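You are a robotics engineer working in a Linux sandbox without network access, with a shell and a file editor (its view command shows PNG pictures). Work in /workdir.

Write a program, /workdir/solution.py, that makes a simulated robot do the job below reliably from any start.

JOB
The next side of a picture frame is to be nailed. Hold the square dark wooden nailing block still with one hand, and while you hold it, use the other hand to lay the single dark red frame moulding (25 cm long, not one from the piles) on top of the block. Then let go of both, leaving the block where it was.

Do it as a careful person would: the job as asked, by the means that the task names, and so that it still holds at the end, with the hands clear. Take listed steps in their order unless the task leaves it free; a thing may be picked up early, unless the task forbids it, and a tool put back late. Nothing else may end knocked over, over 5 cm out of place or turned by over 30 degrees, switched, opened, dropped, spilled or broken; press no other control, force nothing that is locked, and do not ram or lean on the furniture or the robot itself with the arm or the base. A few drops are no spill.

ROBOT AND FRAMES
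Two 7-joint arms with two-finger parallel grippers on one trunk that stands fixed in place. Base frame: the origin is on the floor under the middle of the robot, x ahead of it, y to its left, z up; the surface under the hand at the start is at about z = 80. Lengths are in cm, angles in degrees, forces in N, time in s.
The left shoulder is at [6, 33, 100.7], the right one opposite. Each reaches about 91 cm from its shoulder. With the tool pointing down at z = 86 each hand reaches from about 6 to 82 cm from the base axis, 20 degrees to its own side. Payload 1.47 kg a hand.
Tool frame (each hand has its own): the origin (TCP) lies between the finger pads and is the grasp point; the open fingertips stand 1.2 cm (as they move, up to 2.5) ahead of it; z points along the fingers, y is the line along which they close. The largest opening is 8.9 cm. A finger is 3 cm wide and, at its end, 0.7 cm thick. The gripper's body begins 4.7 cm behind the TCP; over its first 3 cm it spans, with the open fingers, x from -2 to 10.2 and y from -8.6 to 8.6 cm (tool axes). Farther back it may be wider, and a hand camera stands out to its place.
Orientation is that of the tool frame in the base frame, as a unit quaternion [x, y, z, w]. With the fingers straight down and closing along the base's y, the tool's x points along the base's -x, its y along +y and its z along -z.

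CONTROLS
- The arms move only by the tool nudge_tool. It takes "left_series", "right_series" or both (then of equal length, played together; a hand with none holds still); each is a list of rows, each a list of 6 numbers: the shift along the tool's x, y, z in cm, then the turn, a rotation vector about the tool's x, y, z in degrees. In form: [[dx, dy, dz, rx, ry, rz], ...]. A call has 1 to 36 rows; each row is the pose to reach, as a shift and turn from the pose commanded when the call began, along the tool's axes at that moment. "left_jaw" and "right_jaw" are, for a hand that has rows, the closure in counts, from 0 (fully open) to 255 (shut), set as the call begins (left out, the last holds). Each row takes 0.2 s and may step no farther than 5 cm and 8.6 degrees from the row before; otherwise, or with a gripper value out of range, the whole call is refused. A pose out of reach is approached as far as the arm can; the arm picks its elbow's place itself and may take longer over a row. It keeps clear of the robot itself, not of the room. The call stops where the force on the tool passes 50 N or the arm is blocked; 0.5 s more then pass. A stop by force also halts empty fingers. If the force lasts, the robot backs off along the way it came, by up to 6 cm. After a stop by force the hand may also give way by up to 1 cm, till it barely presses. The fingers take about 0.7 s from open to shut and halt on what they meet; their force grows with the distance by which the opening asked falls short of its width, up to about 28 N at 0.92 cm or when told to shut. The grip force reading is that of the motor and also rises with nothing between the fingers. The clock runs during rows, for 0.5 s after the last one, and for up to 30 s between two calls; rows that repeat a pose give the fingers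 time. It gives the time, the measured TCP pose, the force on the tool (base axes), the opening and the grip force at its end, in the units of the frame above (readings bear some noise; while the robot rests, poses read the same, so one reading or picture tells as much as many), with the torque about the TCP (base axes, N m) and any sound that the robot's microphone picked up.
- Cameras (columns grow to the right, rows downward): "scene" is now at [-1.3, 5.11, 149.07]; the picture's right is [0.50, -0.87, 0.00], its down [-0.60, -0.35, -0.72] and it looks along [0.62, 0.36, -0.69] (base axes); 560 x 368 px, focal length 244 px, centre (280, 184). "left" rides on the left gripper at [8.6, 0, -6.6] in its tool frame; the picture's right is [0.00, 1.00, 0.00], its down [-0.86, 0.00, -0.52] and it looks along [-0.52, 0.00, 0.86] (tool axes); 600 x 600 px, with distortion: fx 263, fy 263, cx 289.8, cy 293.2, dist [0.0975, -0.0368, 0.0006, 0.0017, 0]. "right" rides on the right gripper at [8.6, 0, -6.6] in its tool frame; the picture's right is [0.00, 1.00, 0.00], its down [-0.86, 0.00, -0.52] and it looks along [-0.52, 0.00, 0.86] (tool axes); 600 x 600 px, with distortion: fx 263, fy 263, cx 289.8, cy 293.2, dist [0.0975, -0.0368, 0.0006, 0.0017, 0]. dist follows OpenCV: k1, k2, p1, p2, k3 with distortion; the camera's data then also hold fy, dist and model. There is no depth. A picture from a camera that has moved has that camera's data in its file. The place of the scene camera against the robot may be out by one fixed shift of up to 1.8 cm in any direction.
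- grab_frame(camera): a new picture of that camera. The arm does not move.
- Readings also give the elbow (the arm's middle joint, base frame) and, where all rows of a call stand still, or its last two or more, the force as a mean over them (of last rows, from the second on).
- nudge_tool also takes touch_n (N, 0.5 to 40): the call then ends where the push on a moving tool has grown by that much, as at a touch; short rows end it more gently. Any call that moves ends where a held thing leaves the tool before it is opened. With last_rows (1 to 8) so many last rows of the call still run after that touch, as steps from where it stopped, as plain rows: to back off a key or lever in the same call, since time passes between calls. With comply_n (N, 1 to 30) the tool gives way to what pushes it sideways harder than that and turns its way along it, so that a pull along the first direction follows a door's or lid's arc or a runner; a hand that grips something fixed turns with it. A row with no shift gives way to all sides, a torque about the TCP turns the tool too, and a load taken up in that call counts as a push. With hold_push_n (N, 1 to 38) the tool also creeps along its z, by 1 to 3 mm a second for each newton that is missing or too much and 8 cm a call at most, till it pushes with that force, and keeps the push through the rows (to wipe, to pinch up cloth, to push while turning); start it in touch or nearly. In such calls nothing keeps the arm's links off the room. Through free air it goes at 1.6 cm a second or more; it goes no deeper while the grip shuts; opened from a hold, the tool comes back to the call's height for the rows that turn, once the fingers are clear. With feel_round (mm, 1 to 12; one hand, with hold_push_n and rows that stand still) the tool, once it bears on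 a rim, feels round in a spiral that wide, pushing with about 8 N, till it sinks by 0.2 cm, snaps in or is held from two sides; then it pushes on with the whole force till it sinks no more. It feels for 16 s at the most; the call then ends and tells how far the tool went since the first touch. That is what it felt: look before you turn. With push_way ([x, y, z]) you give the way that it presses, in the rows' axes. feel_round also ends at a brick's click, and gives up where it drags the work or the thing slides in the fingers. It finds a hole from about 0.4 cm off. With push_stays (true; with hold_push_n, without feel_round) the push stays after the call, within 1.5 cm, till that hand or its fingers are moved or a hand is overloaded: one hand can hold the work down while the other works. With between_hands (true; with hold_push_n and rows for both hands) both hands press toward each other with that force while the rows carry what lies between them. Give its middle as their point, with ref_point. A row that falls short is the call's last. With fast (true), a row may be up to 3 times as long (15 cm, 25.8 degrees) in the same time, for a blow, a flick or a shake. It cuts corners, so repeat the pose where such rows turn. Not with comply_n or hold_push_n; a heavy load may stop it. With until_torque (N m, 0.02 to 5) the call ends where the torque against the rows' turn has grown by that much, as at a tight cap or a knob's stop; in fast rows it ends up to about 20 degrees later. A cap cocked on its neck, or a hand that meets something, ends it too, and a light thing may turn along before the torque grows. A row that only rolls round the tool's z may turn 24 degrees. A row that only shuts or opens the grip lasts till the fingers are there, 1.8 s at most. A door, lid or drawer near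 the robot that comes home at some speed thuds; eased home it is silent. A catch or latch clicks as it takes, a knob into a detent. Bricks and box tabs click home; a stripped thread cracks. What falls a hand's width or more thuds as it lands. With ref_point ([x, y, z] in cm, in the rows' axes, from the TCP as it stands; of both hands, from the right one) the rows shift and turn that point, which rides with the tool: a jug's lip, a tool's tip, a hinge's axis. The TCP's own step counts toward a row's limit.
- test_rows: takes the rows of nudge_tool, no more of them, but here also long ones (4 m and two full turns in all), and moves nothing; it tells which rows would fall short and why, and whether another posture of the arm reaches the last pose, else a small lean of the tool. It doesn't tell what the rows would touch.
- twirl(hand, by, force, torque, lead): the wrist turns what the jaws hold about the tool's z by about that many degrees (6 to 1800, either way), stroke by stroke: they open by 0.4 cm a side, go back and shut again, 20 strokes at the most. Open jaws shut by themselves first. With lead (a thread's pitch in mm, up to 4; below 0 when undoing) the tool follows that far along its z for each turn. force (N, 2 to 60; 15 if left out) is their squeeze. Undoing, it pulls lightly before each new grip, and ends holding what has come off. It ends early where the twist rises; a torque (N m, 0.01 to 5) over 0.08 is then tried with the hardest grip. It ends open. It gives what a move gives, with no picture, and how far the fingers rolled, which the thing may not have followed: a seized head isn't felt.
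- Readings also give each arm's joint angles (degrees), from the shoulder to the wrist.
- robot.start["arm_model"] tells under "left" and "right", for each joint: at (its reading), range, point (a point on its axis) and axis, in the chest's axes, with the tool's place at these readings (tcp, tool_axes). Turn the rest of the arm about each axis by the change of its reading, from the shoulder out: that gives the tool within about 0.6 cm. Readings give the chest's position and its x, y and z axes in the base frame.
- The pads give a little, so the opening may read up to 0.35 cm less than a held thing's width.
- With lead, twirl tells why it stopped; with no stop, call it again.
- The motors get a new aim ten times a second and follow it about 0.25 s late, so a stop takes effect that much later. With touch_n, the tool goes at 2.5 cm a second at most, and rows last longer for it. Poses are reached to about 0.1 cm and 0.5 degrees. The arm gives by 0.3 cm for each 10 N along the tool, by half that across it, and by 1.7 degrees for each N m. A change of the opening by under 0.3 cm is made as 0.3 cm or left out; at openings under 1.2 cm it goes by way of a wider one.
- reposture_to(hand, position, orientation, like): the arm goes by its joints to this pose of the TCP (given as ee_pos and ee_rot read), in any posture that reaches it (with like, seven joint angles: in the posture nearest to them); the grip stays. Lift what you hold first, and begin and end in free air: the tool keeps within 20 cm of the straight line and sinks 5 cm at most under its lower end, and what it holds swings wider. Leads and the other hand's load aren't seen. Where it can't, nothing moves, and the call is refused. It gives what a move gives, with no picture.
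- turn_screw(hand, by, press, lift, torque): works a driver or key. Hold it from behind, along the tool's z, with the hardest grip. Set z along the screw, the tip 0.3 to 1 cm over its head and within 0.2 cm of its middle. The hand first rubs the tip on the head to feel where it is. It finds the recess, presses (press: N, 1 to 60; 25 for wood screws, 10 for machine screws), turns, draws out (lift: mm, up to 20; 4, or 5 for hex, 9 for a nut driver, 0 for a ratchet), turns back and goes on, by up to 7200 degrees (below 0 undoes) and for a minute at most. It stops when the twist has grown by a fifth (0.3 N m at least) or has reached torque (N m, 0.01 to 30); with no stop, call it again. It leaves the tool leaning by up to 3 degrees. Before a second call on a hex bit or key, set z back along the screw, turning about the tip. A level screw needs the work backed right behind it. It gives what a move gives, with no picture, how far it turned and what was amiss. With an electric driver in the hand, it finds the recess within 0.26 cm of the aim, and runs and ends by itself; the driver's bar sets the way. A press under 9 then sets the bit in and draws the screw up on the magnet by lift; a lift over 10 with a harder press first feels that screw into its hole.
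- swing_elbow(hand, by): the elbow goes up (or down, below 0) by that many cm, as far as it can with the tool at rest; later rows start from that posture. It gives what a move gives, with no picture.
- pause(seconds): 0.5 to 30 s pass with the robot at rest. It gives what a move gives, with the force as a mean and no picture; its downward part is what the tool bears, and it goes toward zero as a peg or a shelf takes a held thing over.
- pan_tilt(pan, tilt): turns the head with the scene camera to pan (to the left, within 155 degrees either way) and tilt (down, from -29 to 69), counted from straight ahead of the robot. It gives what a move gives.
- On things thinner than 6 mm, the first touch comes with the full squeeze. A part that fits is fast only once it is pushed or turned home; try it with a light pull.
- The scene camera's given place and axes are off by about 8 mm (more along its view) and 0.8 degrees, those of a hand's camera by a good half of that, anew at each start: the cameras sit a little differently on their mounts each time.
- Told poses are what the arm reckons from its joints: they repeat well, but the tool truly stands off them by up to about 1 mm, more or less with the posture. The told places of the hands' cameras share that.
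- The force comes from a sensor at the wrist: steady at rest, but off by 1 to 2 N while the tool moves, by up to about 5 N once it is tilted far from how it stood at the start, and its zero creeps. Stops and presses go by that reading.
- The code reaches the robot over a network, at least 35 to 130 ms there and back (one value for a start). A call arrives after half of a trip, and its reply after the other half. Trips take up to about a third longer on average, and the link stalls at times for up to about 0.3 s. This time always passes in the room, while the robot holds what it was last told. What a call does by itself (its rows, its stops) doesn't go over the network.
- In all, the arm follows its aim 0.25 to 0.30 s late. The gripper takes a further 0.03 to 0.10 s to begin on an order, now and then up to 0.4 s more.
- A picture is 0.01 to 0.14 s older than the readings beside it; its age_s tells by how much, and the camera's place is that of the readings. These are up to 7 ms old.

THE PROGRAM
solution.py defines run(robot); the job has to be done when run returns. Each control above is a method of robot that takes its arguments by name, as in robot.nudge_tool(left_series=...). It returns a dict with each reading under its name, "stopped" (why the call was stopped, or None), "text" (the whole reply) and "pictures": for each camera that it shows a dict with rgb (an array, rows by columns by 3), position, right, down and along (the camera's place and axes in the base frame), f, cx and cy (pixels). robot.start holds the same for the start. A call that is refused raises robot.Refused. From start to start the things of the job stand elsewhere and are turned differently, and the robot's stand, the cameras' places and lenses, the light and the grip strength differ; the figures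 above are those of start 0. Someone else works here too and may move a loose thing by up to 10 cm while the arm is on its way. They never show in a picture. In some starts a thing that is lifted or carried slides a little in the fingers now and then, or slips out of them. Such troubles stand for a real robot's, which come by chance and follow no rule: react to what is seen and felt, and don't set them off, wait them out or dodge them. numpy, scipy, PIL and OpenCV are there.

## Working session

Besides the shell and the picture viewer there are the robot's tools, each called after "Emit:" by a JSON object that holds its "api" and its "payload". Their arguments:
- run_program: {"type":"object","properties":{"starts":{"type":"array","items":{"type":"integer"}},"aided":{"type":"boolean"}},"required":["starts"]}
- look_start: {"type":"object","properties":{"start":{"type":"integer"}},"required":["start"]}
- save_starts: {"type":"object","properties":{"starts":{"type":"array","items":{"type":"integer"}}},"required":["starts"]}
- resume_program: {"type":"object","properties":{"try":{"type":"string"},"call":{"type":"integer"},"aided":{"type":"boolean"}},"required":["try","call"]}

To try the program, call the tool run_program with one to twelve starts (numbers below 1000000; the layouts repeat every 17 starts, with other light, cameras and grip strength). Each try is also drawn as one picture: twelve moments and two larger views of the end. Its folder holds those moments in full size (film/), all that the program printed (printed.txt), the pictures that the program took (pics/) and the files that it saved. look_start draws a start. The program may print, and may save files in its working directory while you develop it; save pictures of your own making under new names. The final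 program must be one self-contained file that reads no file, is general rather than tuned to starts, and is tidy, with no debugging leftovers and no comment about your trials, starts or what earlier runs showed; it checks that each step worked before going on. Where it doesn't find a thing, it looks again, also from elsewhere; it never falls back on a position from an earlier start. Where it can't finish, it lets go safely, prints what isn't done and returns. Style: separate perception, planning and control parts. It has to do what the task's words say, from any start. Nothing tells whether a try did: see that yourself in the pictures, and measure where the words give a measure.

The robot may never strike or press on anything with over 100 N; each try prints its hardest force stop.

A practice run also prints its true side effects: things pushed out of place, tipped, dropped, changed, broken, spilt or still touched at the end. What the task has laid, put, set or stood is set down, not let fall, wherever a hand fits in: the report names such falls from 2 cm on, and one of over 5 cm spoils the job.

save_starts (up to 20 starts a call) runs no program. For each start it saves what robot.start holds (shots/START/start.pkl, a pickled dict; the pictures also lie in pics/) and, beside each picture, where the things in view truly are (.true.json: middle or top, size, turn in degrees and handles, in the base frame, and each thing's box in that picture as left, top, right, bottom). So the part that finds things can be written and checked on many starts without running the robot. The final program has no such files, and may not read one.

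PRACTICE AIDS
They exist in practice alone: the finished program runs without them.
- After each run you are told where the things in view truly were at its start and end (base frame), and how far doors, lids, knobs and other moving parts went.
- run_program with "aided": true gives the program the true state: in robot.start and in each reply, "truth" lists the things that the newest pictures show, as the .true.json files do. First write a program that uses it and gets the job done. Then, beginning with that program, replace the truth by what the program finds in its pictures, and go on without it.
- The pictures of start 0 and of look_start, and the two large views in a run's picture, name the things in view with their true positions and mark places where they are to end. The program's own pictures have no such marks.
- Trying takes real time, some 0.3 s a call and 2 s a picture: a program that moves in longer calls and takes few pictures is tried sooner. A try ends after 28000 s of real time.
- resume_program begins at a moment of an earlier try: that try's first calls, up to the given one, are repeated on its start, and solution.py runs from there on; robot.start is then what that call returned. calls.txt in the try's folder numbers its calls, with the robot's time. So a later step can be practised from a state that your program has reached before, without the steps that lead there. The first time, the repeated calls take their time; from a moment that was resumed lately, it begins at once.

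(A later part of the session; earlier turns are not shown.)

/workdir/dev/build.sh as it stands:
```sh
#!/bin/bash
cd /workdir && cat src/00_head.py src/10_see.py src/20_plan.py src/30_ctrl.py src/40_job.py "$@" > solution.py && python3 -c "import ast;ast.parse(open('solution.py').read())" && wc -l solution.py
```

```bash
cd /workdir && cat src/40_job*; cat dev/logwrap.py
```

```text
# ----------------------------------------------------------------------------- the job

ROUNDS, TRIES, LOOKS = 3, 12, 4
HOLD_FORCE, DRAG_FORCE = 12.0, 6.0
SQUEEZE = 0.5
TRAVEL_LEVEL = BLOCK_HEIGHT + STRIP_WIDTH + 1.0
SEARCH_PLACES = np.array([(62.0, 26.0), (82.0, 18.0), (50.0, 16.0), (64.0, 40.0)])


class Job:
    """The steps of the job; each one checks its own outcome and raises Trouble if it is bad."""

    def __init__(self, robot):
        link = Link(robot)
        self.arms = Arm(link, "left"), Arm(link, "right")
        self.partner = dict(zip(self.arms, self.arms[::-1]))
        self.cameras = {arm: Camera(arm, self.partner[arm]) for arm in self.arms}
        self.heights = HeightMap()
        self.holder = self.layer = None
        self.block = self.strip = None
        self.tumbled = False
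        self.called_off = None
        self.idle_force = self.grip_width = None
        self.under_way = None

    # Getting about and looking

    def around(self, arm):
        return Surroundings(arm.shape, self.partner[arm].spheres(), self.heights.gaps(self.block, self.strip))

    def way_to(self, arm, goal):
        return self.around(arm).route(arm.pose, goal, FULL_OPENING)[0]

    def travel(self, arm, goal, exact=True):
        """Lifts an empty hand out of the work, opens it and takes it along the clearest way."""
        arm.rise_to(TABLE_Z + TRAVEL_LEVEL)
        if not arm.is_at(goal) or arm.opening < FULL_OPENING - 0.2:
            arm.move(*self.way_to(arm, goal), exact=exact, opening=FULL_OPENING)

    def park(self, arm):
        pose = plan_look(self.around(arm), SEARCH_PLACES[0] * [1, arm.shape.side])
        self.travel(arm, pose, exact=False)
        if arm.is_twisted():
            with suppress(Trouble):
                arm.untwist(pose)

    def look_at(self, arm, xy):
        pose = plan_look(self.around(arm), xy)
        self.travel(arm, pose, exact=False)
        if arm.is_twisted():
            self.park(arm)
            self.travel(arm, pose, exact=False)
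        view = self.cameras[arm].look()
        self.heights.add(view)
        return view

    def search(self, arms, name, find, likely=None):
        """Looks at the likely place, then at one place after another, till the thing is found."""
        rounds = [[(arm, place * [1, arm.shape.side]) for arm in arms] for place in SEARCH_PLACES]
        if likely is not None:
            rounds.insert(0, [(arms[0], likely)])
        for looks in rounds:
            found = best_of([find(self.look_at(arm, place)) for arm, place in looks])
            if found:
                return found
        raise Trouble(f"the {name} was not found")

    def strip_nearby(self, view):
        return self.strip and find_strip(view, self.block, self.strip, self.tumbled)

    def strip_anywhere(self, view):
        return self.strip_nearby(view) or find_strip(view, self.block)

    def search_strip(self):
        self.strip = self.search([self.layer], "moulding", self.strip_anywhere, self.strip.xy)

    def survey(self):
        """Finds both things; the hand on the moulding's side is to lay it."""
        arms = sorted(self.arms, key=lambda arm: abs(arm.position[1]))
        self.block = self.search(arms, "block", find_block)
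        self.strip = self.search(arms, "moulding", self.strip_anywhere)
        if self.layer is None:
            self.layer = max(arms, key=lambda arm: arm.shape.side * (self.strip.xy[1] - self.block.xy[1]))
            self.holder = self.partner[self.layer]
        self.park(self.layer)
        self.block = self.search([self.holder], "block", find_block, self.block.xy)
        print(f"The block is at {self.block}, the moulding at {self.strip}.")

    # Holding the block

    def choose_hold(self):
        holder = self.holder
        poses = plan_holds(holder.shape, self.layer.shape, self.block, self.strip)
        if not poses:
            raise Trouble("there is no place to hold the block that leaves room for the other hand")
        return next((pose for pose in poses
                     if holder.can_follow([*self.way_to(holder, hovering(pose)), pose])), poses[0])

    def hold_block(self):
        holder, pose = self.holder, self.choose_hold()
        self.travel(holder, hovering(pose))
        holder.move(raised(pose, 2.5), opening=0)
        holder.set_opening(0)
        self.idle_force = holder.upward_force
        touched = holder.lower(raised(pose, -1.3), 3.0)
        excess = holder.position[2] - pose[2]
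        if not touched or excess > 1.2:
            raise Trouble("the fingers did not meet the block's top")
        if abs(excess) > 0.3:
            self.block = replace(self.block, base=self.block.base + excess)
        holder.press(HOLD_FORCE, push_stays=True)
        self.check_hold()
        view = self.look_at(self.layer, (2 * self.block.xy + self.strip.xy) / 3)
        self.block = find_block(view, self.block) or self.block
        if not is_on_top(holder.position[:2], self.block, 1.0):
            raise Trouble("the block is no longer where the fingers were aimed")
        print(f"The {holder.name} hand holds the block.")

    def check_hold(self):
        """Makes sure that the fingers bear on the block's top, pressing anew if they do not."""
        def is_pressing():
            return self.holder.upward_force - self.idle_force > HOLD_FORCE / 2

        if not is_pressing():
            self.holder.press(HOLD_FORCE, push_stays=True)
        if not is_pressing() or abs(self.holder.tip_level - self.block.base - BLOCK_HEIGHT) > 1.2:
            raise Trouble("the block is not held")

    # Laying the moulding

    def lay_moulding(self):
        for _ in range(TRIES):
            try:
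                self.check_hold()
                self.search_strip()
                transfer = self.take(self.approach())
                self.carry(transfer)
                self.set_down(transfer)
                self.search_strip()
                if not is_on_top(self.strip.xy, self.block, 3.5):
                    raise Miss("the moulding does not lie well on the block")
                if transfer.grip.lean and self.strip.on_edge:
                    raise Miss("the moulding may still stand on edge")
                return
            except Miss as miss:
                print(f"Trying again: {miss}.")
        raise Trouble("the moulding could not be laid on the block")

    def approach(self):
        """Gets the open fingers round the moulding, looking at it closely on the way.

        If the last approach was called off though the moulding has not moved, the sight from above is relied on.
        """
        false_alarm = self.called_off and self.called_off.is_near(self.strip, 1.5, 5.0)
        self.called_off = None if false_alarm else self.strip

        def look():
            return self.strip if false_alarm else self.strip_nearby(self.cameras[self.layer].look())

        transfer = self.hover(look)
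        self.straddle(transfer.grip, look)
        self.called_off = None
        return transfer

    def choose_transfer(self):
        layer, room = self.layer, finger_room(self.strip, self.block)
        if room is None:
            self.drag_clear()
            raise Miss("the moulding had to be drawn away from the block first")
        grips = grip_options(layer.shape, self.strip, self.block, *room)
        transfers = plan_transfers(self.around(layer), self.block, grips)
        if not transfers:
            raise Trouble("there is no clear way to take the moulding and lay it on the block")
        return next((transfer for transfer in transfers if layer.can_follow(
            [*self.way_to(layer, hovering(transfer.grip.pose)), *transfer.way])), transfers[0])

    def hover(self, look):
        """Brings the hand over the moulding, following it if it has moved, and gives the plan."""
        for _ in range(LOOKS):
            transfer = self.choose_transfer()
            self.travel(self.layer, hovering(transfer.grip.pose))
            planned, seen = self.strip, look()
            if seen is None:
                break
            self.strip = seen
            if seen.is_near(planned, 1.5, 3.0) and abs(planned.to_local(seen.xy)[1]) < 0.5:
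                return transfer
        raise Miss("the moulding is not under the hand")

    def straddle(self, grip, look):
        """Lowers the open fingers either side of the moulding and sees that it has not moved."""
        layer = self.layer
        layer.move(raised(grip.pose, 3.5), opening=grip.opening)
        layer.lower(grip.pose, 4.0)
        if layer.position[2] > grip.pose[2] + 0.4:
            raise Miss("the fingers met something on their way down")
        seen = look()
        if not (seen and seen.is_near(self.strip, 3.0, 10.0)):
            raise Miss("the moulding is not between the fingers")

    def drag_clear(self):
        """Draws the moulding away from the block with the fingertips, to make room for a grip."""
        layer = self.layer
        pose, slide = plan_drag(self.around(layer), self.strip, self.block)
        self.travel(layer, hovering(pose))
        layer.move(raised(pose, 3.0), opening=0)
        layer.set_opening(0)
        if layer.lower(raised(pose, -1.8), 3.0):
            layer.press(DRAG_FORCE, slide)

    def shut_on_strip(self):
        """Shuts the fingers to feel the moulding's width, then eases the squeeze."""
        layer = self.layer
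        layer.set_opening(0)
        self.grip_width = layer.opening
        if not STRIP_HEIGHT - 0.6 < self.grip_width < STRIP_WIDTH + 0.8:
            self.lose_strip("the fingers did not get hold of the moulding")
        layer.set_opening(self.grip_width - SQUEEZE)

    def strip_in_hand(self, pose, load, base):
        return Thing(pose[:2] + load * heading(pose[3]), pose[3], base)

    def take(self, transfer):
        """Grips the moulding. If it is felt to stand on edge, the plan is changed to tip it over."""
        layer, grip = self.layer, transfer.grip
        self.shut_on_strip()
        if self.grip_width > (STRIP_WIDTH + STRIP_HEIGHT) / 2:
            return transfer
        side = back_side(self.cameras[layer].look(), self.strip_in_hand(layer.pose, grip.load, self.strip.base))
        transfers = plan_transfers(self.around(layer), self.block, [tipping_grip(grip, side)])
        tipping = next((option for option in transfers if layer.can_follow(option.way)), None)
        if tipping is None:
            print("The moulding stands on edge and cannot be tipped over from here.")
            return transfer
        print("The moulding stands on edge; it will be tipped onto its back.")
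        layer.set_opening(self.grip_width + 1.0)
        layer.move(tipping.grip.pose, step=0.5)
        self.shut_on_strip()
        return tipping

    def lose_strip(self, failure):
        self.under_way, self.tumbled = None, True
        self.strip = replace(self.strip, xy=self.layer.position[:2])
        self.layer.set_opening(max(self.layer.opening + 1.0, NARROW_OPENING))
        raise Miss(failure)

    def check_grip(self):
        if self.layer.opening < self.grip_width - SQUEEZE * 0.6:
            self.lose_strip("the moulding slipped out of the fingers")

    def carry(self, transfer):
        self.check_grip()
        self.under_way = transfer
        try:
            self.layer.move(transfer.carry[0], step=1.5, turn=4.0)
            self.layer.move(*transfer.carry[1:], step=2.0, turn=6.0)
        finally:
            self.check_grip()

    def set_down(self, transfer):
        """Lowers the moulding till the held block bears it, and only then lets go of it."""
        layer = self.layer
        self.check_hold()
        for force in (5.0, 10.0):
            touched = layer.lower(raised(transfer.lay, -1.6), force)
            self.check_grip()
            excess = layer.position[2] - transfer.lay[2]
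            if excess < 0.8:
                break
        if not touched or excess > 1.6:
            raise Trouble("the moulding did not come down on the block's top")
        self.check_hold()
        self.release()
        self.strip = self.strip_in_hand(transfer.lay, transfer.grip.load, self.block.base + BLOCK_HEIGHT)

    def release(self):
        """Opens the fingers, only a little if one of them is under the moulding, and draws them out."""
        layer = self.layer
        layer.set_opening(self.grip_width + (0.7 if abs(layer.pose[5]) > 10 else 2.0))
        self.under_way = None
        layer.draw_back(6.5)

    # Ending

    def finish(self):
        """Lets go of the block and looks at the result with both hands clear."""
        self.park(self.holder)
        held = self.block
        self.block = self.search([self.layer], "block", lambda view: find_block(view, held), held.xy)
        self.search_strip()
        if not is_on_top(self.strip.xy, self.block, 2.5):
            raise Trouble("the moulding has not stayed on the block")
        if self.block.is_near(held, 2.5, 10.0):
            print(f"Done: the moulding lies on the block at {self.strip}.")
        else:
            print(f"The moulding lies on the block, but the block has shifted to {self.block}.")

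    def put_back(self):
        """Sets the carried moulding down, if possible where it came from."""
        layer, transfer = self.layer, self.under_way
        with suppress(Trouble):
            layer.move(raised(layer.pose, max(transfer.carry[0][2] - layer.position[2], 0)), step=1.5)
            way, _ = self.around(layer).route(layer.pose, transfer.carry[0], STRIP_WIDTH, transfer.grip.load)
            layer.move(*way, step=2.0, turn=6.0)
        with suppress(Trouble):
            layer.lower(raised(layer.pose, self.block.base - layer.tip_level - 0.5), 5.0)
            self.strip = self.strip_in_hand(layer.pose, transfer.grip.load, self.block.base)
            self.release()
        self.under_way, self.tumbled = None, True

    def let_go_safely(self):
        """Empties the hands and lifts them clear, the one on the block last."""
        if self.under_way:
            self.put_back()
        for arm in sorted(self.arms, key=lambda arm: arm is self.holder):
            with suppress(Trouble):
                self.park(arm)


def run(robot):
    job = Job(robot)
    for _ in range(ROUNDS):
        try:
            job.survey()
            job.hold_block()
            job.lay_moulding()
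            job.finish()
            return
        except Trouble as trouble:
            print(f"Trouble: {trouble}.")
            job.let_go_safely()
    print("Not done: the moulding has not been laid on the held block.")


import pickle, time
_T={}; _n=[0]; _log=[None]
MN='twenty-five centimetre red frame moulding'
def LOG(*a):
    if _log[0] is None: _log[0]=open('log.txt','w',buffering=1)
    _print(*a,file=_log[0])
def _upd(r):
    for t in r.get('truth',[]) or []:
        if 'centre' in t: _T[t['name']]=t
def _picture(self):
    import sys
    r=self.link.robot.grab_frame(camera=self.name); _upd(r); _n[0]+=1
    f=sys._getframe(); tag=[]
    while f:
        if f.f_code.co_name in ('survey','hold_block','search_strip','hover','straddle','take','finish','drag_clear'): tag.append(f.f_code.co_name.replace('_',''))
        f=f.f_back
    tag=tag[0] if tag else 'x'
    pickle.dump({'pic':r['pictures'][self.name],'cam':self.name,'truth':dict(_T),'read':{k:v for k,v in self.link.readings.items() if k not in('pictures','truth')}},open(f'v{_n[0]:02d}_{tag}.pkl','wb'))
    LOG('PIC',_n[0],tag,self.name,'t',self.link.readings['time'],self.pose.round(1).tolist(),'J',self.read('joint angles').round().astype(int).tolist(),*[(k[:7],t['centre'],t['yaw'],t['tilt']) for k,t in _T.items() if k[:7] in('nailing','twenty-')])
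    return r['pictures'][self.name]
Arm.picture=_picture
def _wrapf(name,fmt,owner=None):
    g=getattr(owner,name) if owner else globals()[name]
    def w(*a,**k):
        t=time.process_time(); r=g(*a,**k); LOG(' ',name,fmt(r,a),f'{time.process_time()-t:.2f}s'); return r
    if owner: setattr(owner,name,w)
    else: globals()[name]=w
_tf=lambda r,a:(r.grip.pose.round(1).tolist(),r.grip.opening,r.grip.load,np.round(r.carry,1).tolist(),r.lay.round(1).tolist())
_wrapf('find_block',lambda r,a:r and f'{r} s={r.score:.2f}'); _wrapf('find_strip',lambda r,a:r and f'{r} s={r.score:.2f} slope={r.slope:.0f} edge={r.on_edge}')
_wrapf('mounting_error',lambda r,a:(r[0].round(2),round(float(r[1]),2))); _wrapf('choose_hold',lambda r,a:r.round(1),Job)
_wrapf('choose_transfer',_tf,Job); _wrapf('back_side',lambda r,a:r); _wrapf('take',_tf,Job)
_wrapf('untwist',lambda r,a:(a[0].read('joint angles').round(),a[0].link.readings['time']),Arm)
def _cf(self,way):
    rows=self.rows_to(interpolate([self.pose,*way],15.0,45.0)[:MAX_ROWS])
    try: t=self.robot.test_rows(**{f"{self.name}_series":rows})['text']
    except self.robot.Refused as e: t='REFUSED '+str(e)
    if 'every row is in reach' in t: return True
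    LOG('   CANNOT',np.round(way[-1]).tolist(),t[:400].replace('\n',' ')); return False
Arm.can_follow=_cf
_send=Arm.send
def _s(self,rows,opening=None,**o):
    r=_send(self,rows,opening,**o); R=self.link.readings
    if r or o or (opening is not None and opening<8): LOG('   send',self.name,len(rows),opening and round(opening,2),{k:v for k,v in o.items() if k!='push_way'},'->',r,self.pose.round(2).tolist(),'w',self.opening,'F',R['left_wrist_force'],R['right_wrist_force'])
    if 'reach' in R['text']: LOG('   TEXT',[l for l in R['text'].split('\n') if 'reach' in l])
    return r
Arm.send=_s
_print=print
def print(*a,**k): LOG('PRINT',*a); _print(*a,**k)
```

```bash
cd /workdir && cp -r src src_bak3 && dev/build.sh && (python3 -m pyflakes solution.py || true) && awk 'length>120{print FILENAME": "FNR": "length}' solution.py; dev/build.sh dev/logwrap.py
```

```text
1256 solution.py
1306 solution.py
python3.13: No module named pyflakes
```

Emit:
{"api": "run_program", "payload": {"starts": [204,205,206,207,208,209,210,211,212]}}

```text
start 204: the program ran to its end; ended at 79 s after 47 calls; force stops 0; side effects: none; picture: runs/015_start204/film.png
truly, at the start (base frame, cm): nailing block middle [55.5, 0.4, 81.8], turned 89.0 degrees; twenty-five centimetre red frame moulding middle [54.0, 37.9, 80.9], turned -87.0 degrees; nailing block top [56.3, 0.4, 83.0], turned 88.0 degrees; red mini drawer middle [74.8, 60.6, 99.6], slid to 0.0 (shut 0.0, open 8.8); blue mini drawer middle [74.8, 60.6, 93.8], slid to -0.0 (shut 0.0, open 8.8); drill speed switch middle [42.3, -43.7, 82.6], slid to 0.0 (shut 0.0, open 1.0); mini drawer tower middle [74.8, 61.2, 91.9], turned -90.0 degrees; green mini drawer middle [74.8, 60.6, 88.0], slid to -0.0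 (shut 0.0, open 8.8); drill clutch ring middle [48.7, -46.8, 82.5], turned to -0.0 degrees (shut 0.0, open 288.0); drill chuck middle [52.0, -47.0, 82.4], turned to -0.0 degrees (shut 0.0, open 360.0); pink mini drawer middle [74.8, 60.6, 82.2], slid to -0.0 (shut 0.0, open 8.8); cordless drill middle [42.3, -51.0, 82.5], turned -3.0 degrees; drill trigger middle [44.8, -50.8, 82.5], slid to -0.0 (shut 0.0, open 0.8)
truly, at the end (base frame, cm): nailing block middle [55.5, 0.4, 81.8], turned 89.0 degrees; twenty-five centimetre red frame moulding middle [57.6, 2.1, 83.9], turned -42.0 degrees; nailing block top [56.3, 0.4, 83.0], turned 88.0 degrees; drill speed switch middle [42.3, -43.7, 82.6], slid to 0.0 (shut 0.0, open 1.0); drill clutch ring middle [48.7, -46.8, 82.5], turned to -0.0 degrees (shut 0.0, open 288.0); drill chuck middle [52.0, -47.0, 82.4], turned to -0.0 degrees (shut 0.0, open 360.0); cordless drill middle [42.3, -51.0, 82.5], turned -3.0 degrees; drill trigger middle [44.8, -50.8, 82.5], slid to -0.0 (shut 0.0, open 0.8); black spacer strip middle [59.9, -53.8, 80.3], turned -161.0 degrees; charcoal picture frame middle [29.4, -52.4, 82.7], turned -92.0 degrees; black spacer strip middle [58.1, -55.5, 80.3], turned -161.0 degrees; black picture frame middle [29.2, -52.2, 80.9], turned -90.0 degrees; black spacer strip middle [56.6, -57.1, 80.3], turned -161.0 degrees; front battery catch middle [44.2, -60.2, 82.5], turned to -0.0 degrees (shut 0.0, open 10.0); drill battery middle [41.4, -59.9, 82.5], turned -3.0 degrees; black spacer strip middle [56.1, -58.3, 80.3], turned -161.0 degrees
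truly, parts that move: red mini drawer slides from 0 (shut) to 88 (open) mm: 0 at the start, 0 to 0 on the way, 0 at the end; blue mini drawer slides from 0 (shut) to 88 (open) mm: -0 at the start, -0 to -0 on the way, -0 at the end; drill speed switch slides from 0 (shut) to 10 (open) mm: 0 at the start, 0 to 0 on the way, 0 at the end; green mini drawer slides from 0 (shut) to 88 (open) mm: -0 at the start, -0 to -0 on the way, -0 at the end; drill clutch ring turns from 0 (shut) to 288 (open) degrees: -0 at the start, -0 to -0 on the way, -0 at the end; drill chuck turns from 0 (shut) to 360 (open) degrees: -0 at the start, -0 to -0 on the way, -0 at the end; pink mini drawer slides from 0 (shut) to 88 (open) mm: -0 at the start, -0 to -0 on the way, -0 at the end; drill trigger slides from 0 (shut) to 8 (open) mm: -0 at the start, -0 to -0 on the way, -0 at the end
The block is at (55.4, 0.6, 80.0) at -2 degrees, the moulding at (53.9, 37.6, 80.0) at 93 degrees.
The right hand holds the block.
Trying again: the fingers met something on their way down.
Done: the moulding lies on the block at (57.4, 1.8, 83.0) at 138 degrees.

start 205: the program ran to its end; ended at 71 s after 40 calls; force stops 0; side effects: none; picture: runs/015_start205/film.png
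truly, at the start (base frame, cm): nailing block middle [65.4, 0.8, 81.8], turned -83.0 degrees; twenty-five centimetre red frame moulding middle [52.1, 31.3, 80.9], turned -17.0 degrees; nailing block top [64.6, 0.7, 83.0], turned -84.0 degrees; red mini drawer middle [74.8, 60.6, 99.6], slid to 0.0 (shut 0.0, open 8.8); blue mini drawer middle [74.8, 60.6, 93.8], slid to -0.0 (shut 0.0, open 8.8); mini drawer tower middle [74.8, 61.2, 91.9], turned -90.0 degrees; green mini drawer middle [74.8, 60.6, 88.0], slid to -0.0 (shut 0.0, open 8.8); pink mini drawer middle [74.8, 60.6, 82.2], slid to -0.0 (shut 0.0, open 8.8); drill speed switch middle [42.3, -43.7, 82.6], slid to 0.0 (shut 0.0, open 1.0)
truly, at the end (base frame, cm): nailing block middle [65.4, 0.8, 81.8], turned -83.0 degrees; twenty-five centimetre red frame moulding middle [66.1, 0.9, 83.9], turned -52.0 degrees; nailing block top [64.6, 0.7, 83.0], turned -84.0 degrees; drill speed switch middle [42.3, -43.7, 82.6], slid to 0.0 (shut 0.0, open 1.0); drill clutch ring middle [48.7, -46.8, 82.5], turned to -0.0 degrees (shut 0.0, open 288.0); drill chuck middle [52.0, -47.0, 82.4], turned to -0.0 degrees (shut 0.0, open 360.0); cordless drill middle [42.3, -51.0, 82.5], turned -3.0 degrees; drill trigger middle [44.8, -50.8, 82.5], slid to -0.0 (shut 0.0, open 0.8); black spacer strip middle [59.9, -53.8, 80.3], turned -161.0 degrees; charcoal picture frame middle [29.4, -52.4, 82.7], turned -92.0 degrees; black spacer strip middle [58.1, -55.5, 80.3], turned -161.0 degrees; black picture frame middle [29.2, -52.2, 80.9], turned -90.0 degrees; black spacer strip middle [56.6, -57.1, 80.3], turned -161.0 degrees; front battery catch middle [44.2, -60.2, 82.5], turned to -0.0 degrees (shut 0.0, open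 10.0); drill battery middle [41.4, -59.9, 82.5], turned -3.0 degrees; black spacer strip middle [56.1, -58.3, 80.3], turned -161.0 degrees
truly, parts that move: red mini drawer slides from 0 (shut) to 88 (open) mm: 0 at the start, 0 to 0 on the way, 0 at the end; blue mini drawer slides from 0 (shut) to 88 (open) mm: -0 at the start, -0 to -0 on the way, -0 at the end; green mini drawer slides from 0 (shut) to 88 (open) mm: -0 at the start, -0 to -0 on the way, -0 at the end; pink mini drawer slides from 0 (shut) to 88 (open) mm: -0 at the start, -0 to -0 on the way, -0 at the end; drill speed switch slides from 0 (shut) to 10 (open) mm: 0 at the start, 0 to 0 on the way, 0 at the end; drill clutch ring turns from 0 (shut) to 288 (open) degrees: -0 at the start, -0 to -0 on the way, -0 at the end; drill chuck turns from 0 (shut) to 360 (open) degrees: -0 at the start, -0 to -0 on the way, -0 at the end; drill trigger slides from 0 (shut) to 8 (open) mm: -0 at the start, -0 to -0 on the way, -0 at the end
The block is at (65.4, 0.9, 80.0) at -172 degrees, the moulding at (52.1, 31.4, 80.0) at 163 degrees.
The right hand holds the block.
Done: the moulding lies on the block at (66.3, 1.0, 83.0) at 128 degrees.

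start 206: the program ran to its end; ended at 68 s after 39 calls; force stops 0; side effects: none; picture: runs/015_start206/film.png
truly, at the start (base frame, cm): nailing block middle [74.3, -3.1, 81.8], turned 86.0 degrees; twenty-five centimetre red frame moulding middle [65.7, 15.7, 80.9], turned -3.0 degrees; nailing block top [75.1, -3.2, 83.0], turned 85.0 degrees; drill speed switch middle [42.3, -43.7, 82.6], slid to 0.0 (shut 0.0, open 1.0); drill clutch ring middle [48.7, -46.8, 82.5], turned to -0.0 degrees (shut 0.0, open 288.0)
truly, at the end (base frame, cm): nailing block middle [74.3, -3.1, 81.8], turned 86.0 degrees; twenty-five centimetre red frame moulding middle [76.3, -2.1, 83.9], turned -44.0 degrees; nailing block top [75.1, -3.2, 83.0], turned 85.0 degrees; drill speed switch middle [42.3, -43.7, 82.6], slid to 0.0 (shut 0.0, open 1.0); drill clutch ring middle [48.7, -46.8, 82.5], turned to -0.0 degrees (shut 0.0, open 288.0); drill chuck middle [52.0, -47.0, 82.4], turned to -0.0 degrees (shut 0.0, open 360.0); cordless drill middle [42.3, -51.0, 82.5], turned -3.0 degrees; drill trigger middle [44.8, -50.8, 82.5], slid to -0.0 (shut 0.0, open 0.8); black spacer strip middle [59.9, -53.8, 80.3], turned -161.0 degrees; charcoal picture frame middle [29.4, -52.4, 82.7], turned -92.0 degrees; black spacer strip middle [58.1, -55.5, 80.3], turned -161.0 degrees; black picture frame middle [29.2, -52.2, 80.9], turned -90.0 degrees; black spacer strip middle [56.6, -57.1, 80.3], turned -161.0 degrees; front battery catch middle [44.2, -60.2, 82.5], turned to -0.0 degrees (shut 0.0, open 10.0); drill battery middle [41.4, -59.9, 82.5], turned -3.0 degrees; black spacer strip middle [56.1, -58.3, 80.3], turned -161.0 degrees
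truly, parts that move: drill speed switch slides from 0 (shut) to 10 (open) mm: 0 at the start, 0 to 0 on the way, 0 at the end; drill clutch ring turns from 0 (shut) to 288 (open) degrees: -0 at the start, -0 to -0 on the way, -0 at the end; drill chuck turns from 0 (shut) to 360 (open) degrees: -0 at the start, -0 to -0 on the way, -0 at the end; drill trigger slides from 0 (shut) to 8 (open) mm: -0 at the start, -0 to -0 on the way, -0 at the end; rear battery catch turns from 0 (shut) to 10 (open) degrees: -0 at the start, -0 to -0 on the way, -0 at the end; front battery catch turns from 0 (shut) to 10 (open) degrees: -0 at the start, -0 to -0 on the way, -0 at the end; red mini drawer slides from 0 (shut) to 88 (open) mm: 0 at the start, 0 to 0 on the way, 0 at the end
The block is at (73.7, -3.2, 80.0) at -4 degrees, the moulding at (65.8, 15.5, 80.0) at 177 degrees.
The right hand holds the block.
Done: the moulding lies on the block at (76.5, -2.1, 83.0) at 136 degrees.

start 207: the program ran to its end; ended at 69 s after 40 calls; force stops 0; side effects: none; picture: runs/015_start207/film.png
truly, at the start (base frame, cm): nailing block middle [66.1, -1.6, 81.8], turned -29.0 degrees; twenty-five centimetre red frame moulding middle [63.7, 27.4, 80.9], turned 35.0 degrees; nailing block top [65.7, -2.3, 83.0], turned -30.0 degrees
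truly, at the end (base frame, cm): nailing block middle [66.1, -1.6, 81.8], turned -29.0 degrees; twenty-five centimetre red frame moulding middle [66.1, -1.1, 83.9], turned -68.0 degrees; nailing block top [65.7, -2.3, 83.0], turned -30.0 degrees; drill speed switch middle [42.3, -48.7, 82.6], slid to 0.0 (shut 0.0, open 1.0); drill clutch ring middle [48.7, -51.8, 82.5], turned to -0.0 degrees (shut 0.0, open 288.0); drill chuck middle [52.0, -52.0, 82.4], turned to -0.0 degrees (shut 0.0, open 360.0); cordless drill middle [42.3, -56.0, 82.5], turned -3.0 degrees; drill trigger middle [44.8, -55.7, 82.5], slid to -0.0 (shut 0.0, open 0.8)
truly, parts that move: drill clutch ring turns from 0 (shut) to 288 (open) degrees: -0 at the start, -0 to -0 on the way, -0 at the end; drill chuck turns from 0 (shut) to 360 (open) degrees: -0 at the start, -0 to -0 on the way, -0 at the end; drill trigger slides from 0 (shut) to 8 (open) mm: -0 at the start, -0 to -0 on the way, -0 at the end; drill speed switch slides from 0 (shut) to 10 (open) mm: 0 at the start, 0 to 0 on the way, 0 at the end; red mini drawer slides from 0 (shut) to 88 (open) mm: 0 at the start, 0 to 0 on the way, 0 at the end; blue mini drawer slides from 0 (shut) to 88 (open) mm: -0 at the start, -0 to -0 on the way, -0 at the end; green mini drawer slides from 0 (shut) to 88 (open) mm: -0 at the start, -0 to -0 on the way, -0 at the end; pink mini drawer slides from 0 (shut) to 88 (open) mm: -0 at the start, -0 to -0 on the way, -0 at the end
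The block is at (65.7, -1.9, 80.0) at -118 degrees, the moulding at (63.7, 27.4, 80.0) at -144 degrees.
The right hand holds the block.
Done: the moulding lies on the block at (66.3, -1.2, 83.0) at 112 degrees.

start 208: the program ran to its end; ended at 77 s after 40 calls; force stops 0; side effects: none; picture: runs/015_start208/film.png
truly, at the start (base frame, cm): nailing block middle [78.2, 2.1, 81.8], turned 77.0 degrees; twenty-five centimetre red frame moulding middle [65.2, 36.1, 80.9], turned 139.0 degrees; nailing block top [79.0, 1.9, 83.0], turned 76.0 degrees; drill speed switch middle [47.3, -43.7, 82.6], slid to 0.0 (shut 0.0, open 1.0)
truly, at the end (base frame, cm): nailing block middle [78.2, 2.1, 81.8], turned 77.0 degrees; twenty-five centimetre red frame moulding middle [80.6, 2.6, 83.9], turned 126.0 degrees; nailing block top [79.0, 1.9, 83.0], turned 76.0 degrees; drill speed switch middle [47.3, -43.7, 82.6], slid to 0.0 (shut 0.0, open 1.0); drill clutch ring middle [53.7, -46.8, 82.5], turned to -0.0 degrees (shut 0.0, open 288.0); drill chuck middle [57.0, -47.0, 82.4], turned to -0.0 degrees (shut 0.0, open 360.0); cordless drill middle [47.3, -51.0, 82.5], turned -3.0 degrees; drill trigger middle [49.8, -50.8, 82.5], slid to -0.0 (shut 0.0, open 0.8); charcoal picture frame middle [34.4, -52.4, 82.7], turned -92.0 degrees; black picture frame middle [34.2, -52.2, 80.9], turned -90.0 degrees; drill battery middle [46.4, -59.9, 82.5], turned -3.0 degrees; rear battery catch middle [43.5, -59.9, 82.6], turned to -0.0 degrees (shut 0.0, open 10.0); front battery catch middle [49.2, -60.2, 82.5], turned to -0.0 degrees (shut 0.0, open 10.0); black spacer strip middle [64.9, -53.8, 80.3], turned -161.0 degrees; black spacer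 strip middle [63.1, -55.5, 80.3], turned -161.0 degrees; black spacer strip middle [61.6, -57.1, 80.3], turned -161.0 degrees
truly, parts that move: drill speed switch slides from 0 (shut) to 10 (open) mm: 0 at the start, 0 to 0 on the way, 0 at the end; drill clutch ring turns from 0 (shut) to 288 (open) degrees: -0 at the start, -0 to -0 on the way, -0 at the end; drill chuck turns from 0 (shut) to 360 (open) degrees: -0 at the start, -0 to -0 on the way, -0 at the end; drill trigger slides from 0 (shut) to 8 (open) mm: -0 at the start, -0 to -0 on the way, -0 at the end; rear battery catch turns from 0 (shut) to 10 (open) degrees: -0 at the start, -0 to -0 on the way, -0 at the end; front battery catch turns from 0 (shut) to 10 (open) degrees: -0 at the start, -0 to -0 on the way, -0 at the end; red mini drawer slides from 0 (shut) to 88 (open) mm: 0 at the start, 0 to 0 on the way, 0 at the end; blue mini drawer slides from 0 (shut) to 88 (open) mm: -0 at the start, -0 to -0 on the way, -0 at the end
The block is at (77.9, 1.8, 80.0) at -14 degrees, the moulding at (65.2, 36.3, 80.0) at -42 degrees.
The right hand holds the block.
Done: the moulding lies on the block at (80.5, 2.7, 83.0) at -54 degrees.

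start 209: the program ran to its end; ended at 67 s after 39 calls; force stops 0; side effects: none; picture: runs/015_start209/film.png
truly, at the start (base frame, cm): nailing block middle [57.8, -13.0, 81.8], turned -152.0 degrees; twenty-five centimetre red frame moulding middle [76.7, 17.6, 80.9], turned 171.0 degrees; nailing block top [57.4, -12.3, 83.0], turned -153.0 degrees; drill speed switch middle [42.3, -43.7, 82.6], slid to 0.0 (shut 0.0, open 1.0); drill clutch ring middle [48.7, -46.8, 82.5], turned to -0.0 degrees (shut 0.0, open 288.0); cordless drill middle [42.3, -51.0, 82.5], turned -3.0 degrees
truly, at the end (base frame, cm): nailing block middle [57.8, -13.0, 81.8], turned -152.0 degrees; twenty-five centimetre red frame moulding middle [57.9, -10.5, 83.9], turned 158.0 degrees; nailing block top [57.4, -12.3, 83.0], turned -153.0 degrees; drill speed switch middle [42.3, -43.7, 82.6], slid to 0.0 (shut 0.0, open 1.0); drill chuck middle [52.0, -47.0, 82.4], turned to -0.0 degrees (shut 0.0, open 360.0); drill clutch ring middle [48.7, -46.8, 82.5], turned to -0.0 degrees (shut 0.0, open 288.0); cordless drill middle [42.3, -51.0, 82.5], turned -3.0 degrees; drill trigger middle [44.8, -50.8, 82.5], slid to -0.0 (shut 0.0, open 0.8); black spacer strip middle [59.9, -53.8, 80.3], turned -161.0 degrees; black spacer strip middle [58.1, -55.5, 80.3], turned -161.0 degrees; black spacer strip middle [56.6, -57.1, 80.3], turned -161.0 degrees; black spacer strip middle [56.1, -58.3, 80.3], turned -161.0 degrees; front battery catch middle [44.2, -60.2, 82.5], turned to -0.0 degrees (shut 0.0, open 10.0); drill battery middle [41.4, -59.9, 82.5], turned -3.0 degrees; charcoal picture frame middle [29.4, -52.4, 82.7], turned -92.0 degrees; black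 picture frame middle [29.2, -52.2, 80.9], turned -90.0 degrees
truly, parts that move: drill speed switch slides from 0 (shut) to 10 (open) mm: 0 at the start, 0 to 0 on the way, 0 at the end; drill clutch ring turns from 0 (shut) to 288 (open) degrees: -0 at the start, -0 to -0 on the way, -0 at the end; drill chuck turns from 0 (shut) to 360 (open) degrees: -0 at the start, -0 to -0 on the way, -0 at the end; drill trigger slides from 0 (shut) to 8 (open) mm: -0 at the start, -0 to -0 on the way, -0 at the end; front battery catch turns from 0 (shut) to 10 (open) degrees: -0 at the start, -0 to -0 on the way, -0 at the end; rear battery catch turns from 0 (shut) to 10 (open) degrees: -0 at the start, -0 to -0 on the way, -0 at the end
The block is at (57.5, -13.2, 80.0) at 118 degrees, the moulding at (77.1, 17.7, 80.0) at -9 degrees.
The right hand holds the block.
Done: the moulding lies on the block at (57.8, -10.1, 83.0) at -22 degrees.

start 210: the program ran to its end; ended at 87 s after 45 calls; force stops 0; side effects: none; picture: runs/015_start210/film.png
truly, at the start (base frame, cm): nailing block middle [73.3, -2.2, 81.8], turned -101.0 degrees; twenty-five centimetre red frame moulding middle [73.3, 21.0, 80.9], turned 30.0 degrees; nailing block top [72.5, -2.1, 83.0], turned -102.0 degrees; drill speed switch middle [42.3, -43.7, 82.6], slid to 0.0 (shut 0.0, open 1.0); drill clutch ring middle [48.7, -46.8, 82.5], turned to -0.0 degrees (shut 0.0, open 288.0); drill chuck middle [52.0, -47.0, 82.4], turned to -0.0 degrees (shut 0.0, open 360.0); cordless drill middle [42.3, -51.0, 82.5], turned -3.0 degrees; drill trigger middle [44.8, -50.8, 82.5], slid to -0.0 (shut 0.0, open 0.8); charcoal picture frame middle [29.4, -52.4, 82.7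], turned -92.0 degrees; black picture frame middle [29.2, -52.2, 80.9], turned -90.0 degrees
truly, at the end (base frame, cm): nailing block middle [73.3, -2.2, 81.8], turned -101.0 degrees; twenty-five centimetre red frame moulding middle [73.6, -2.3, 83.9], turned -71.0 degrees; nailing block top [72.5, -2.1, 83.0], turned -102.0 degrees; drill speed switch middle [42.3, -43.7, 82.6], slid to 0.0 (shut 0.0, open 1.0); drill clutch ring middle [48.7, -46.8, 82.5], turned to -0.0 degrees (shut 0.0, open 288.0); drill chuck middle [52.0, -47.0, 82.4], turned to -0.0 degrees (shut 0.0, open 360.0); cordless drill middle [42.3, -51.0, 82.5], turned -3.0 degrees; drill trigger middle [44.8, -50.8, 82.5], slid to -0.0 (shut 0.0, open 0.8); black spacer strip middle [59.9, -53.8, 80.3], turned -161.0 degrees; charcoal picture frame middle [29.4, -52.4, 82.7], turned -92.0 degrees; black spacer strip middle [58.1, -55.5, 80.3], turned -161.0 degrees; black picture frame middle [29.2, -52.2, 80.9], turned -90.0 degrees; black spacer strip middle [56.6, -57.1, 80.3], turned -161.0 degrees; front battery catch middle [44.2, -60.2, 82.5], turned to -0.0 degrees (shut 0.0, open 10.0); drill battery middle [41.4, -59.9, 82.5], turned -3.0 degrees; black spacer strip middle [56.1, -58.3, 80.3], turned -161.0 degrees
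truly, parts that move: drill speed switch slides from 0 (shut) to 10 (open) mm: 0 at the start, 0 to 0 on the way, 0 at the end; drill clutch ring turns from 0 (shut) to 288 (open) degrees: -0 at the start, -0 to -0 on the way, -0 at the end; drill chuck turns from 0 (shut) to 360 (open) degrees: -0 at the start, -0 to -0 on the way, -0 at the end; drill trigger slides from 0 (shut) to 8 (open) mm: -0 at the start, -0 to -0 on the way, -0 at the end; front battery catch turns from 0 (shut) to 10 (open) degrees: -0 at the start, -0 to -0 on the way, -0 at the end; rear battery catch turns from 0 (shut) to 10 (open) degrees: -0 at the start, -0 to -0 on the way, -0 at the end; red mini drawer slides from 0 (shut) to 88 (open) mm: 0 at the start, 0 to 0 on the way, 0 at the end; blue mini drawer slides from 0 (shut) to 88 (open) mm: -0 at the start, -0 to -0 on the way, -0 at the end
The block is at (72.9, -2.0, 80.0) at 170 degrees, the moulding at (73.4, 21.2, 80.0) at -150 degrees.
The right hand holds the block.
Done: the moulding lies on the block at (73.7, -2.2, 83.0) at 110 degrees.

start 211: the program ran to its end; ended at 88 s after 49 calls; force stops 0; side effects: none; picture: runs/015_start211/film.png
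truly, at the start (base frame, cm): nailing block middle [73.3, -2.7, 81.8], turned -101.0 degrees; twenty-five centimetre red frame moulding middle [72.2, 32.3, 80.9], turned -19.0 degrees; nailing block top [72.5, -2.5, 83.0], turned -102.0 degrees; drill speed switch middle [42.3, -48.7, 82.6], slid to 0.0 (shut 0.0, open 1.0)
truly, at the end (base frame, cm): nailing block middle [73.3, -2.7, 81.8], turned -101.0 degrees; twenty-five centimetre red frame moulding middle [73.8, -2.6, 83.9], turned -71.0 degrees; nailing block top [72.5, -2.5, 83.0], turned -102.0 degrees; drill speed switch middle [42.3, -48.7, 82.6], slid to 0.0 (shut 0.0, open 1.0); drill clutch ring middle [48.7, -51.8, 82.5], turned to -0.0 degrees (shut 0.0, open 288.0); drill chuck middle [52.0, -52.0, 82.4], turned to -0.0 degrees (shut 0.0, open 360.0); cordless drill middle [42.3, -56.0, 82.5], turned -3.0 degrees; drill trigger middle [44.8, -55.8, 82.5], slid to -0.0 (shut 0.0, open 0.8)
truly, parts that move: drill speed switch slides from 0 (shut) to 10 (open) mm: 0 at the start, 0 to 0 on the way, 0 at the end; drill clutch ring turns from 0 (shut) to 288 (open) degrees: -0 at the start, -0 to -0 on the way, -0 at the end; drill chuck turns from 0 (shut) to 360 (open) degrees: -0 at the start, -0 to -0 on the way, -0 at the end; drill trigger slides from 0 (shut) to 8 (open) mm: -0 at the start, -0 to -0 on the way, -0 at the end; red mini drawer slides from 0 (shut) to 88 (open) mm: 0 at the start, 0 to 0 on the way, 0 at the end; blue mini drawer slides from 0 (shut) to 88 (open) mm: -0 at the start, -0 to -0 on the way, -0 at the end; green mini drawer slides from 0 (shut) to 88 (open) mm: -0 at the start, -0 to -0 on the way, -0 at the end; pink mini drawer slides from 0 (shut)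 to 88 (open) mm: -0 at the start, -0 to -0 on the way, -0 at the end
The block is at (73.2, -2.7, 80.0) at 170 degrees, the moulding at (72.3, 32.2, 80.0) at 160 degrees.
The right hand holds the block.
Trying again: the moulding is not between the fingers.
Done: the moulding lies on the block at (73.9, -2.6, 83.0) at 110 degrees.

start 212: the program ran to its end; ended at 98 s after 53 calls; force stops 0; side effects: none; picture: runs/015_start212/film.png
truly, at the start (base frame, cm): nailing block middle [76.2, -6.9, 81.8], turned -89.0 degrees; twenty-five centimetre red frame moulding middle [67.8, 19.7, 80.9], turned -66.0 degrees; nailing block top [75.4, -6.9, 83.0], turned -90.0 degrees
truly, at the end (base frame, cm): nailing block middle [76.2, -6.9, 81.8], turned -89.0 degrees; twenty-five centimetre red frame moulding middle [75.3, -6.9, 83.9], turned -49.0 degrees; nailing block top [75.4, -6.9, 83.0], turned -90.0 degrees; drill speed switch middle [42.3, -48.7, 82.6], slid to 0.0 (shut 0.0, open 1.0); drill clutch ring middle [48.7, -51.8, 82.5], turned to -0.0 degrees (shut 0.0, open 288.0); drill chuck middle [52.0, -52.0, 82.4], turned to -0.0 degrees (shut 0.0, open 360.0); cordless drill middle [42.3, -56.0, 82.5], turned -3.0 degrees; drill trigger middle [44.8, -55.8, 82.5], slid to -0.0 (shut 0.0, open 0.8)
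truly, parts that move: drill speed switch slides from 0 (shut) to 10 (open) mm: 0 at the start, 0 to 0 on the way, 0 at the end; drill clutch ring turns from 0 (shut) to 288 (open) degrees: -0 at the start, -0 to -0 on the way, -0 at the end; drill chuck turns from 0 (shut) to 360 (open) degrees: -0 at the start, -0 to -0 on the way, -0 at the end; drill trigger slides from 0 (shut) to 8 (open) mm: -0 at the start, -0 to -0 on the way, -0 at the end; red mini drawer slides from 0 (shut) to 88 (open) mm: 0 at the start, 0 to 0 on the way, 0 at the end; blue mini drawer slides from 0 (shut) to 88 (open) mm: -0 at the start, -0 to -0 on the way, -0 at the end; green mini drawer slides from 0 (shut) to 88 (open) mm: -0 at the start, -0 to -0 on the way, -0 at the end; pink mini drawer slides from 0 (shut) to 88 (open) mm: -0 at the start, -0 to -0 on the way, -0 at the end
The block is at (76.0, -7.0, 80.0) at -179 degrees, the moulding at (67.8, 19.7, 80.0) at 114 degrees.
The right hand holds the block.
Trying again: the moulding slipped out of the fingers.
Done: the moulding lies on the block at (75.3, -7.0, 83.0) at 131 degrees.
```

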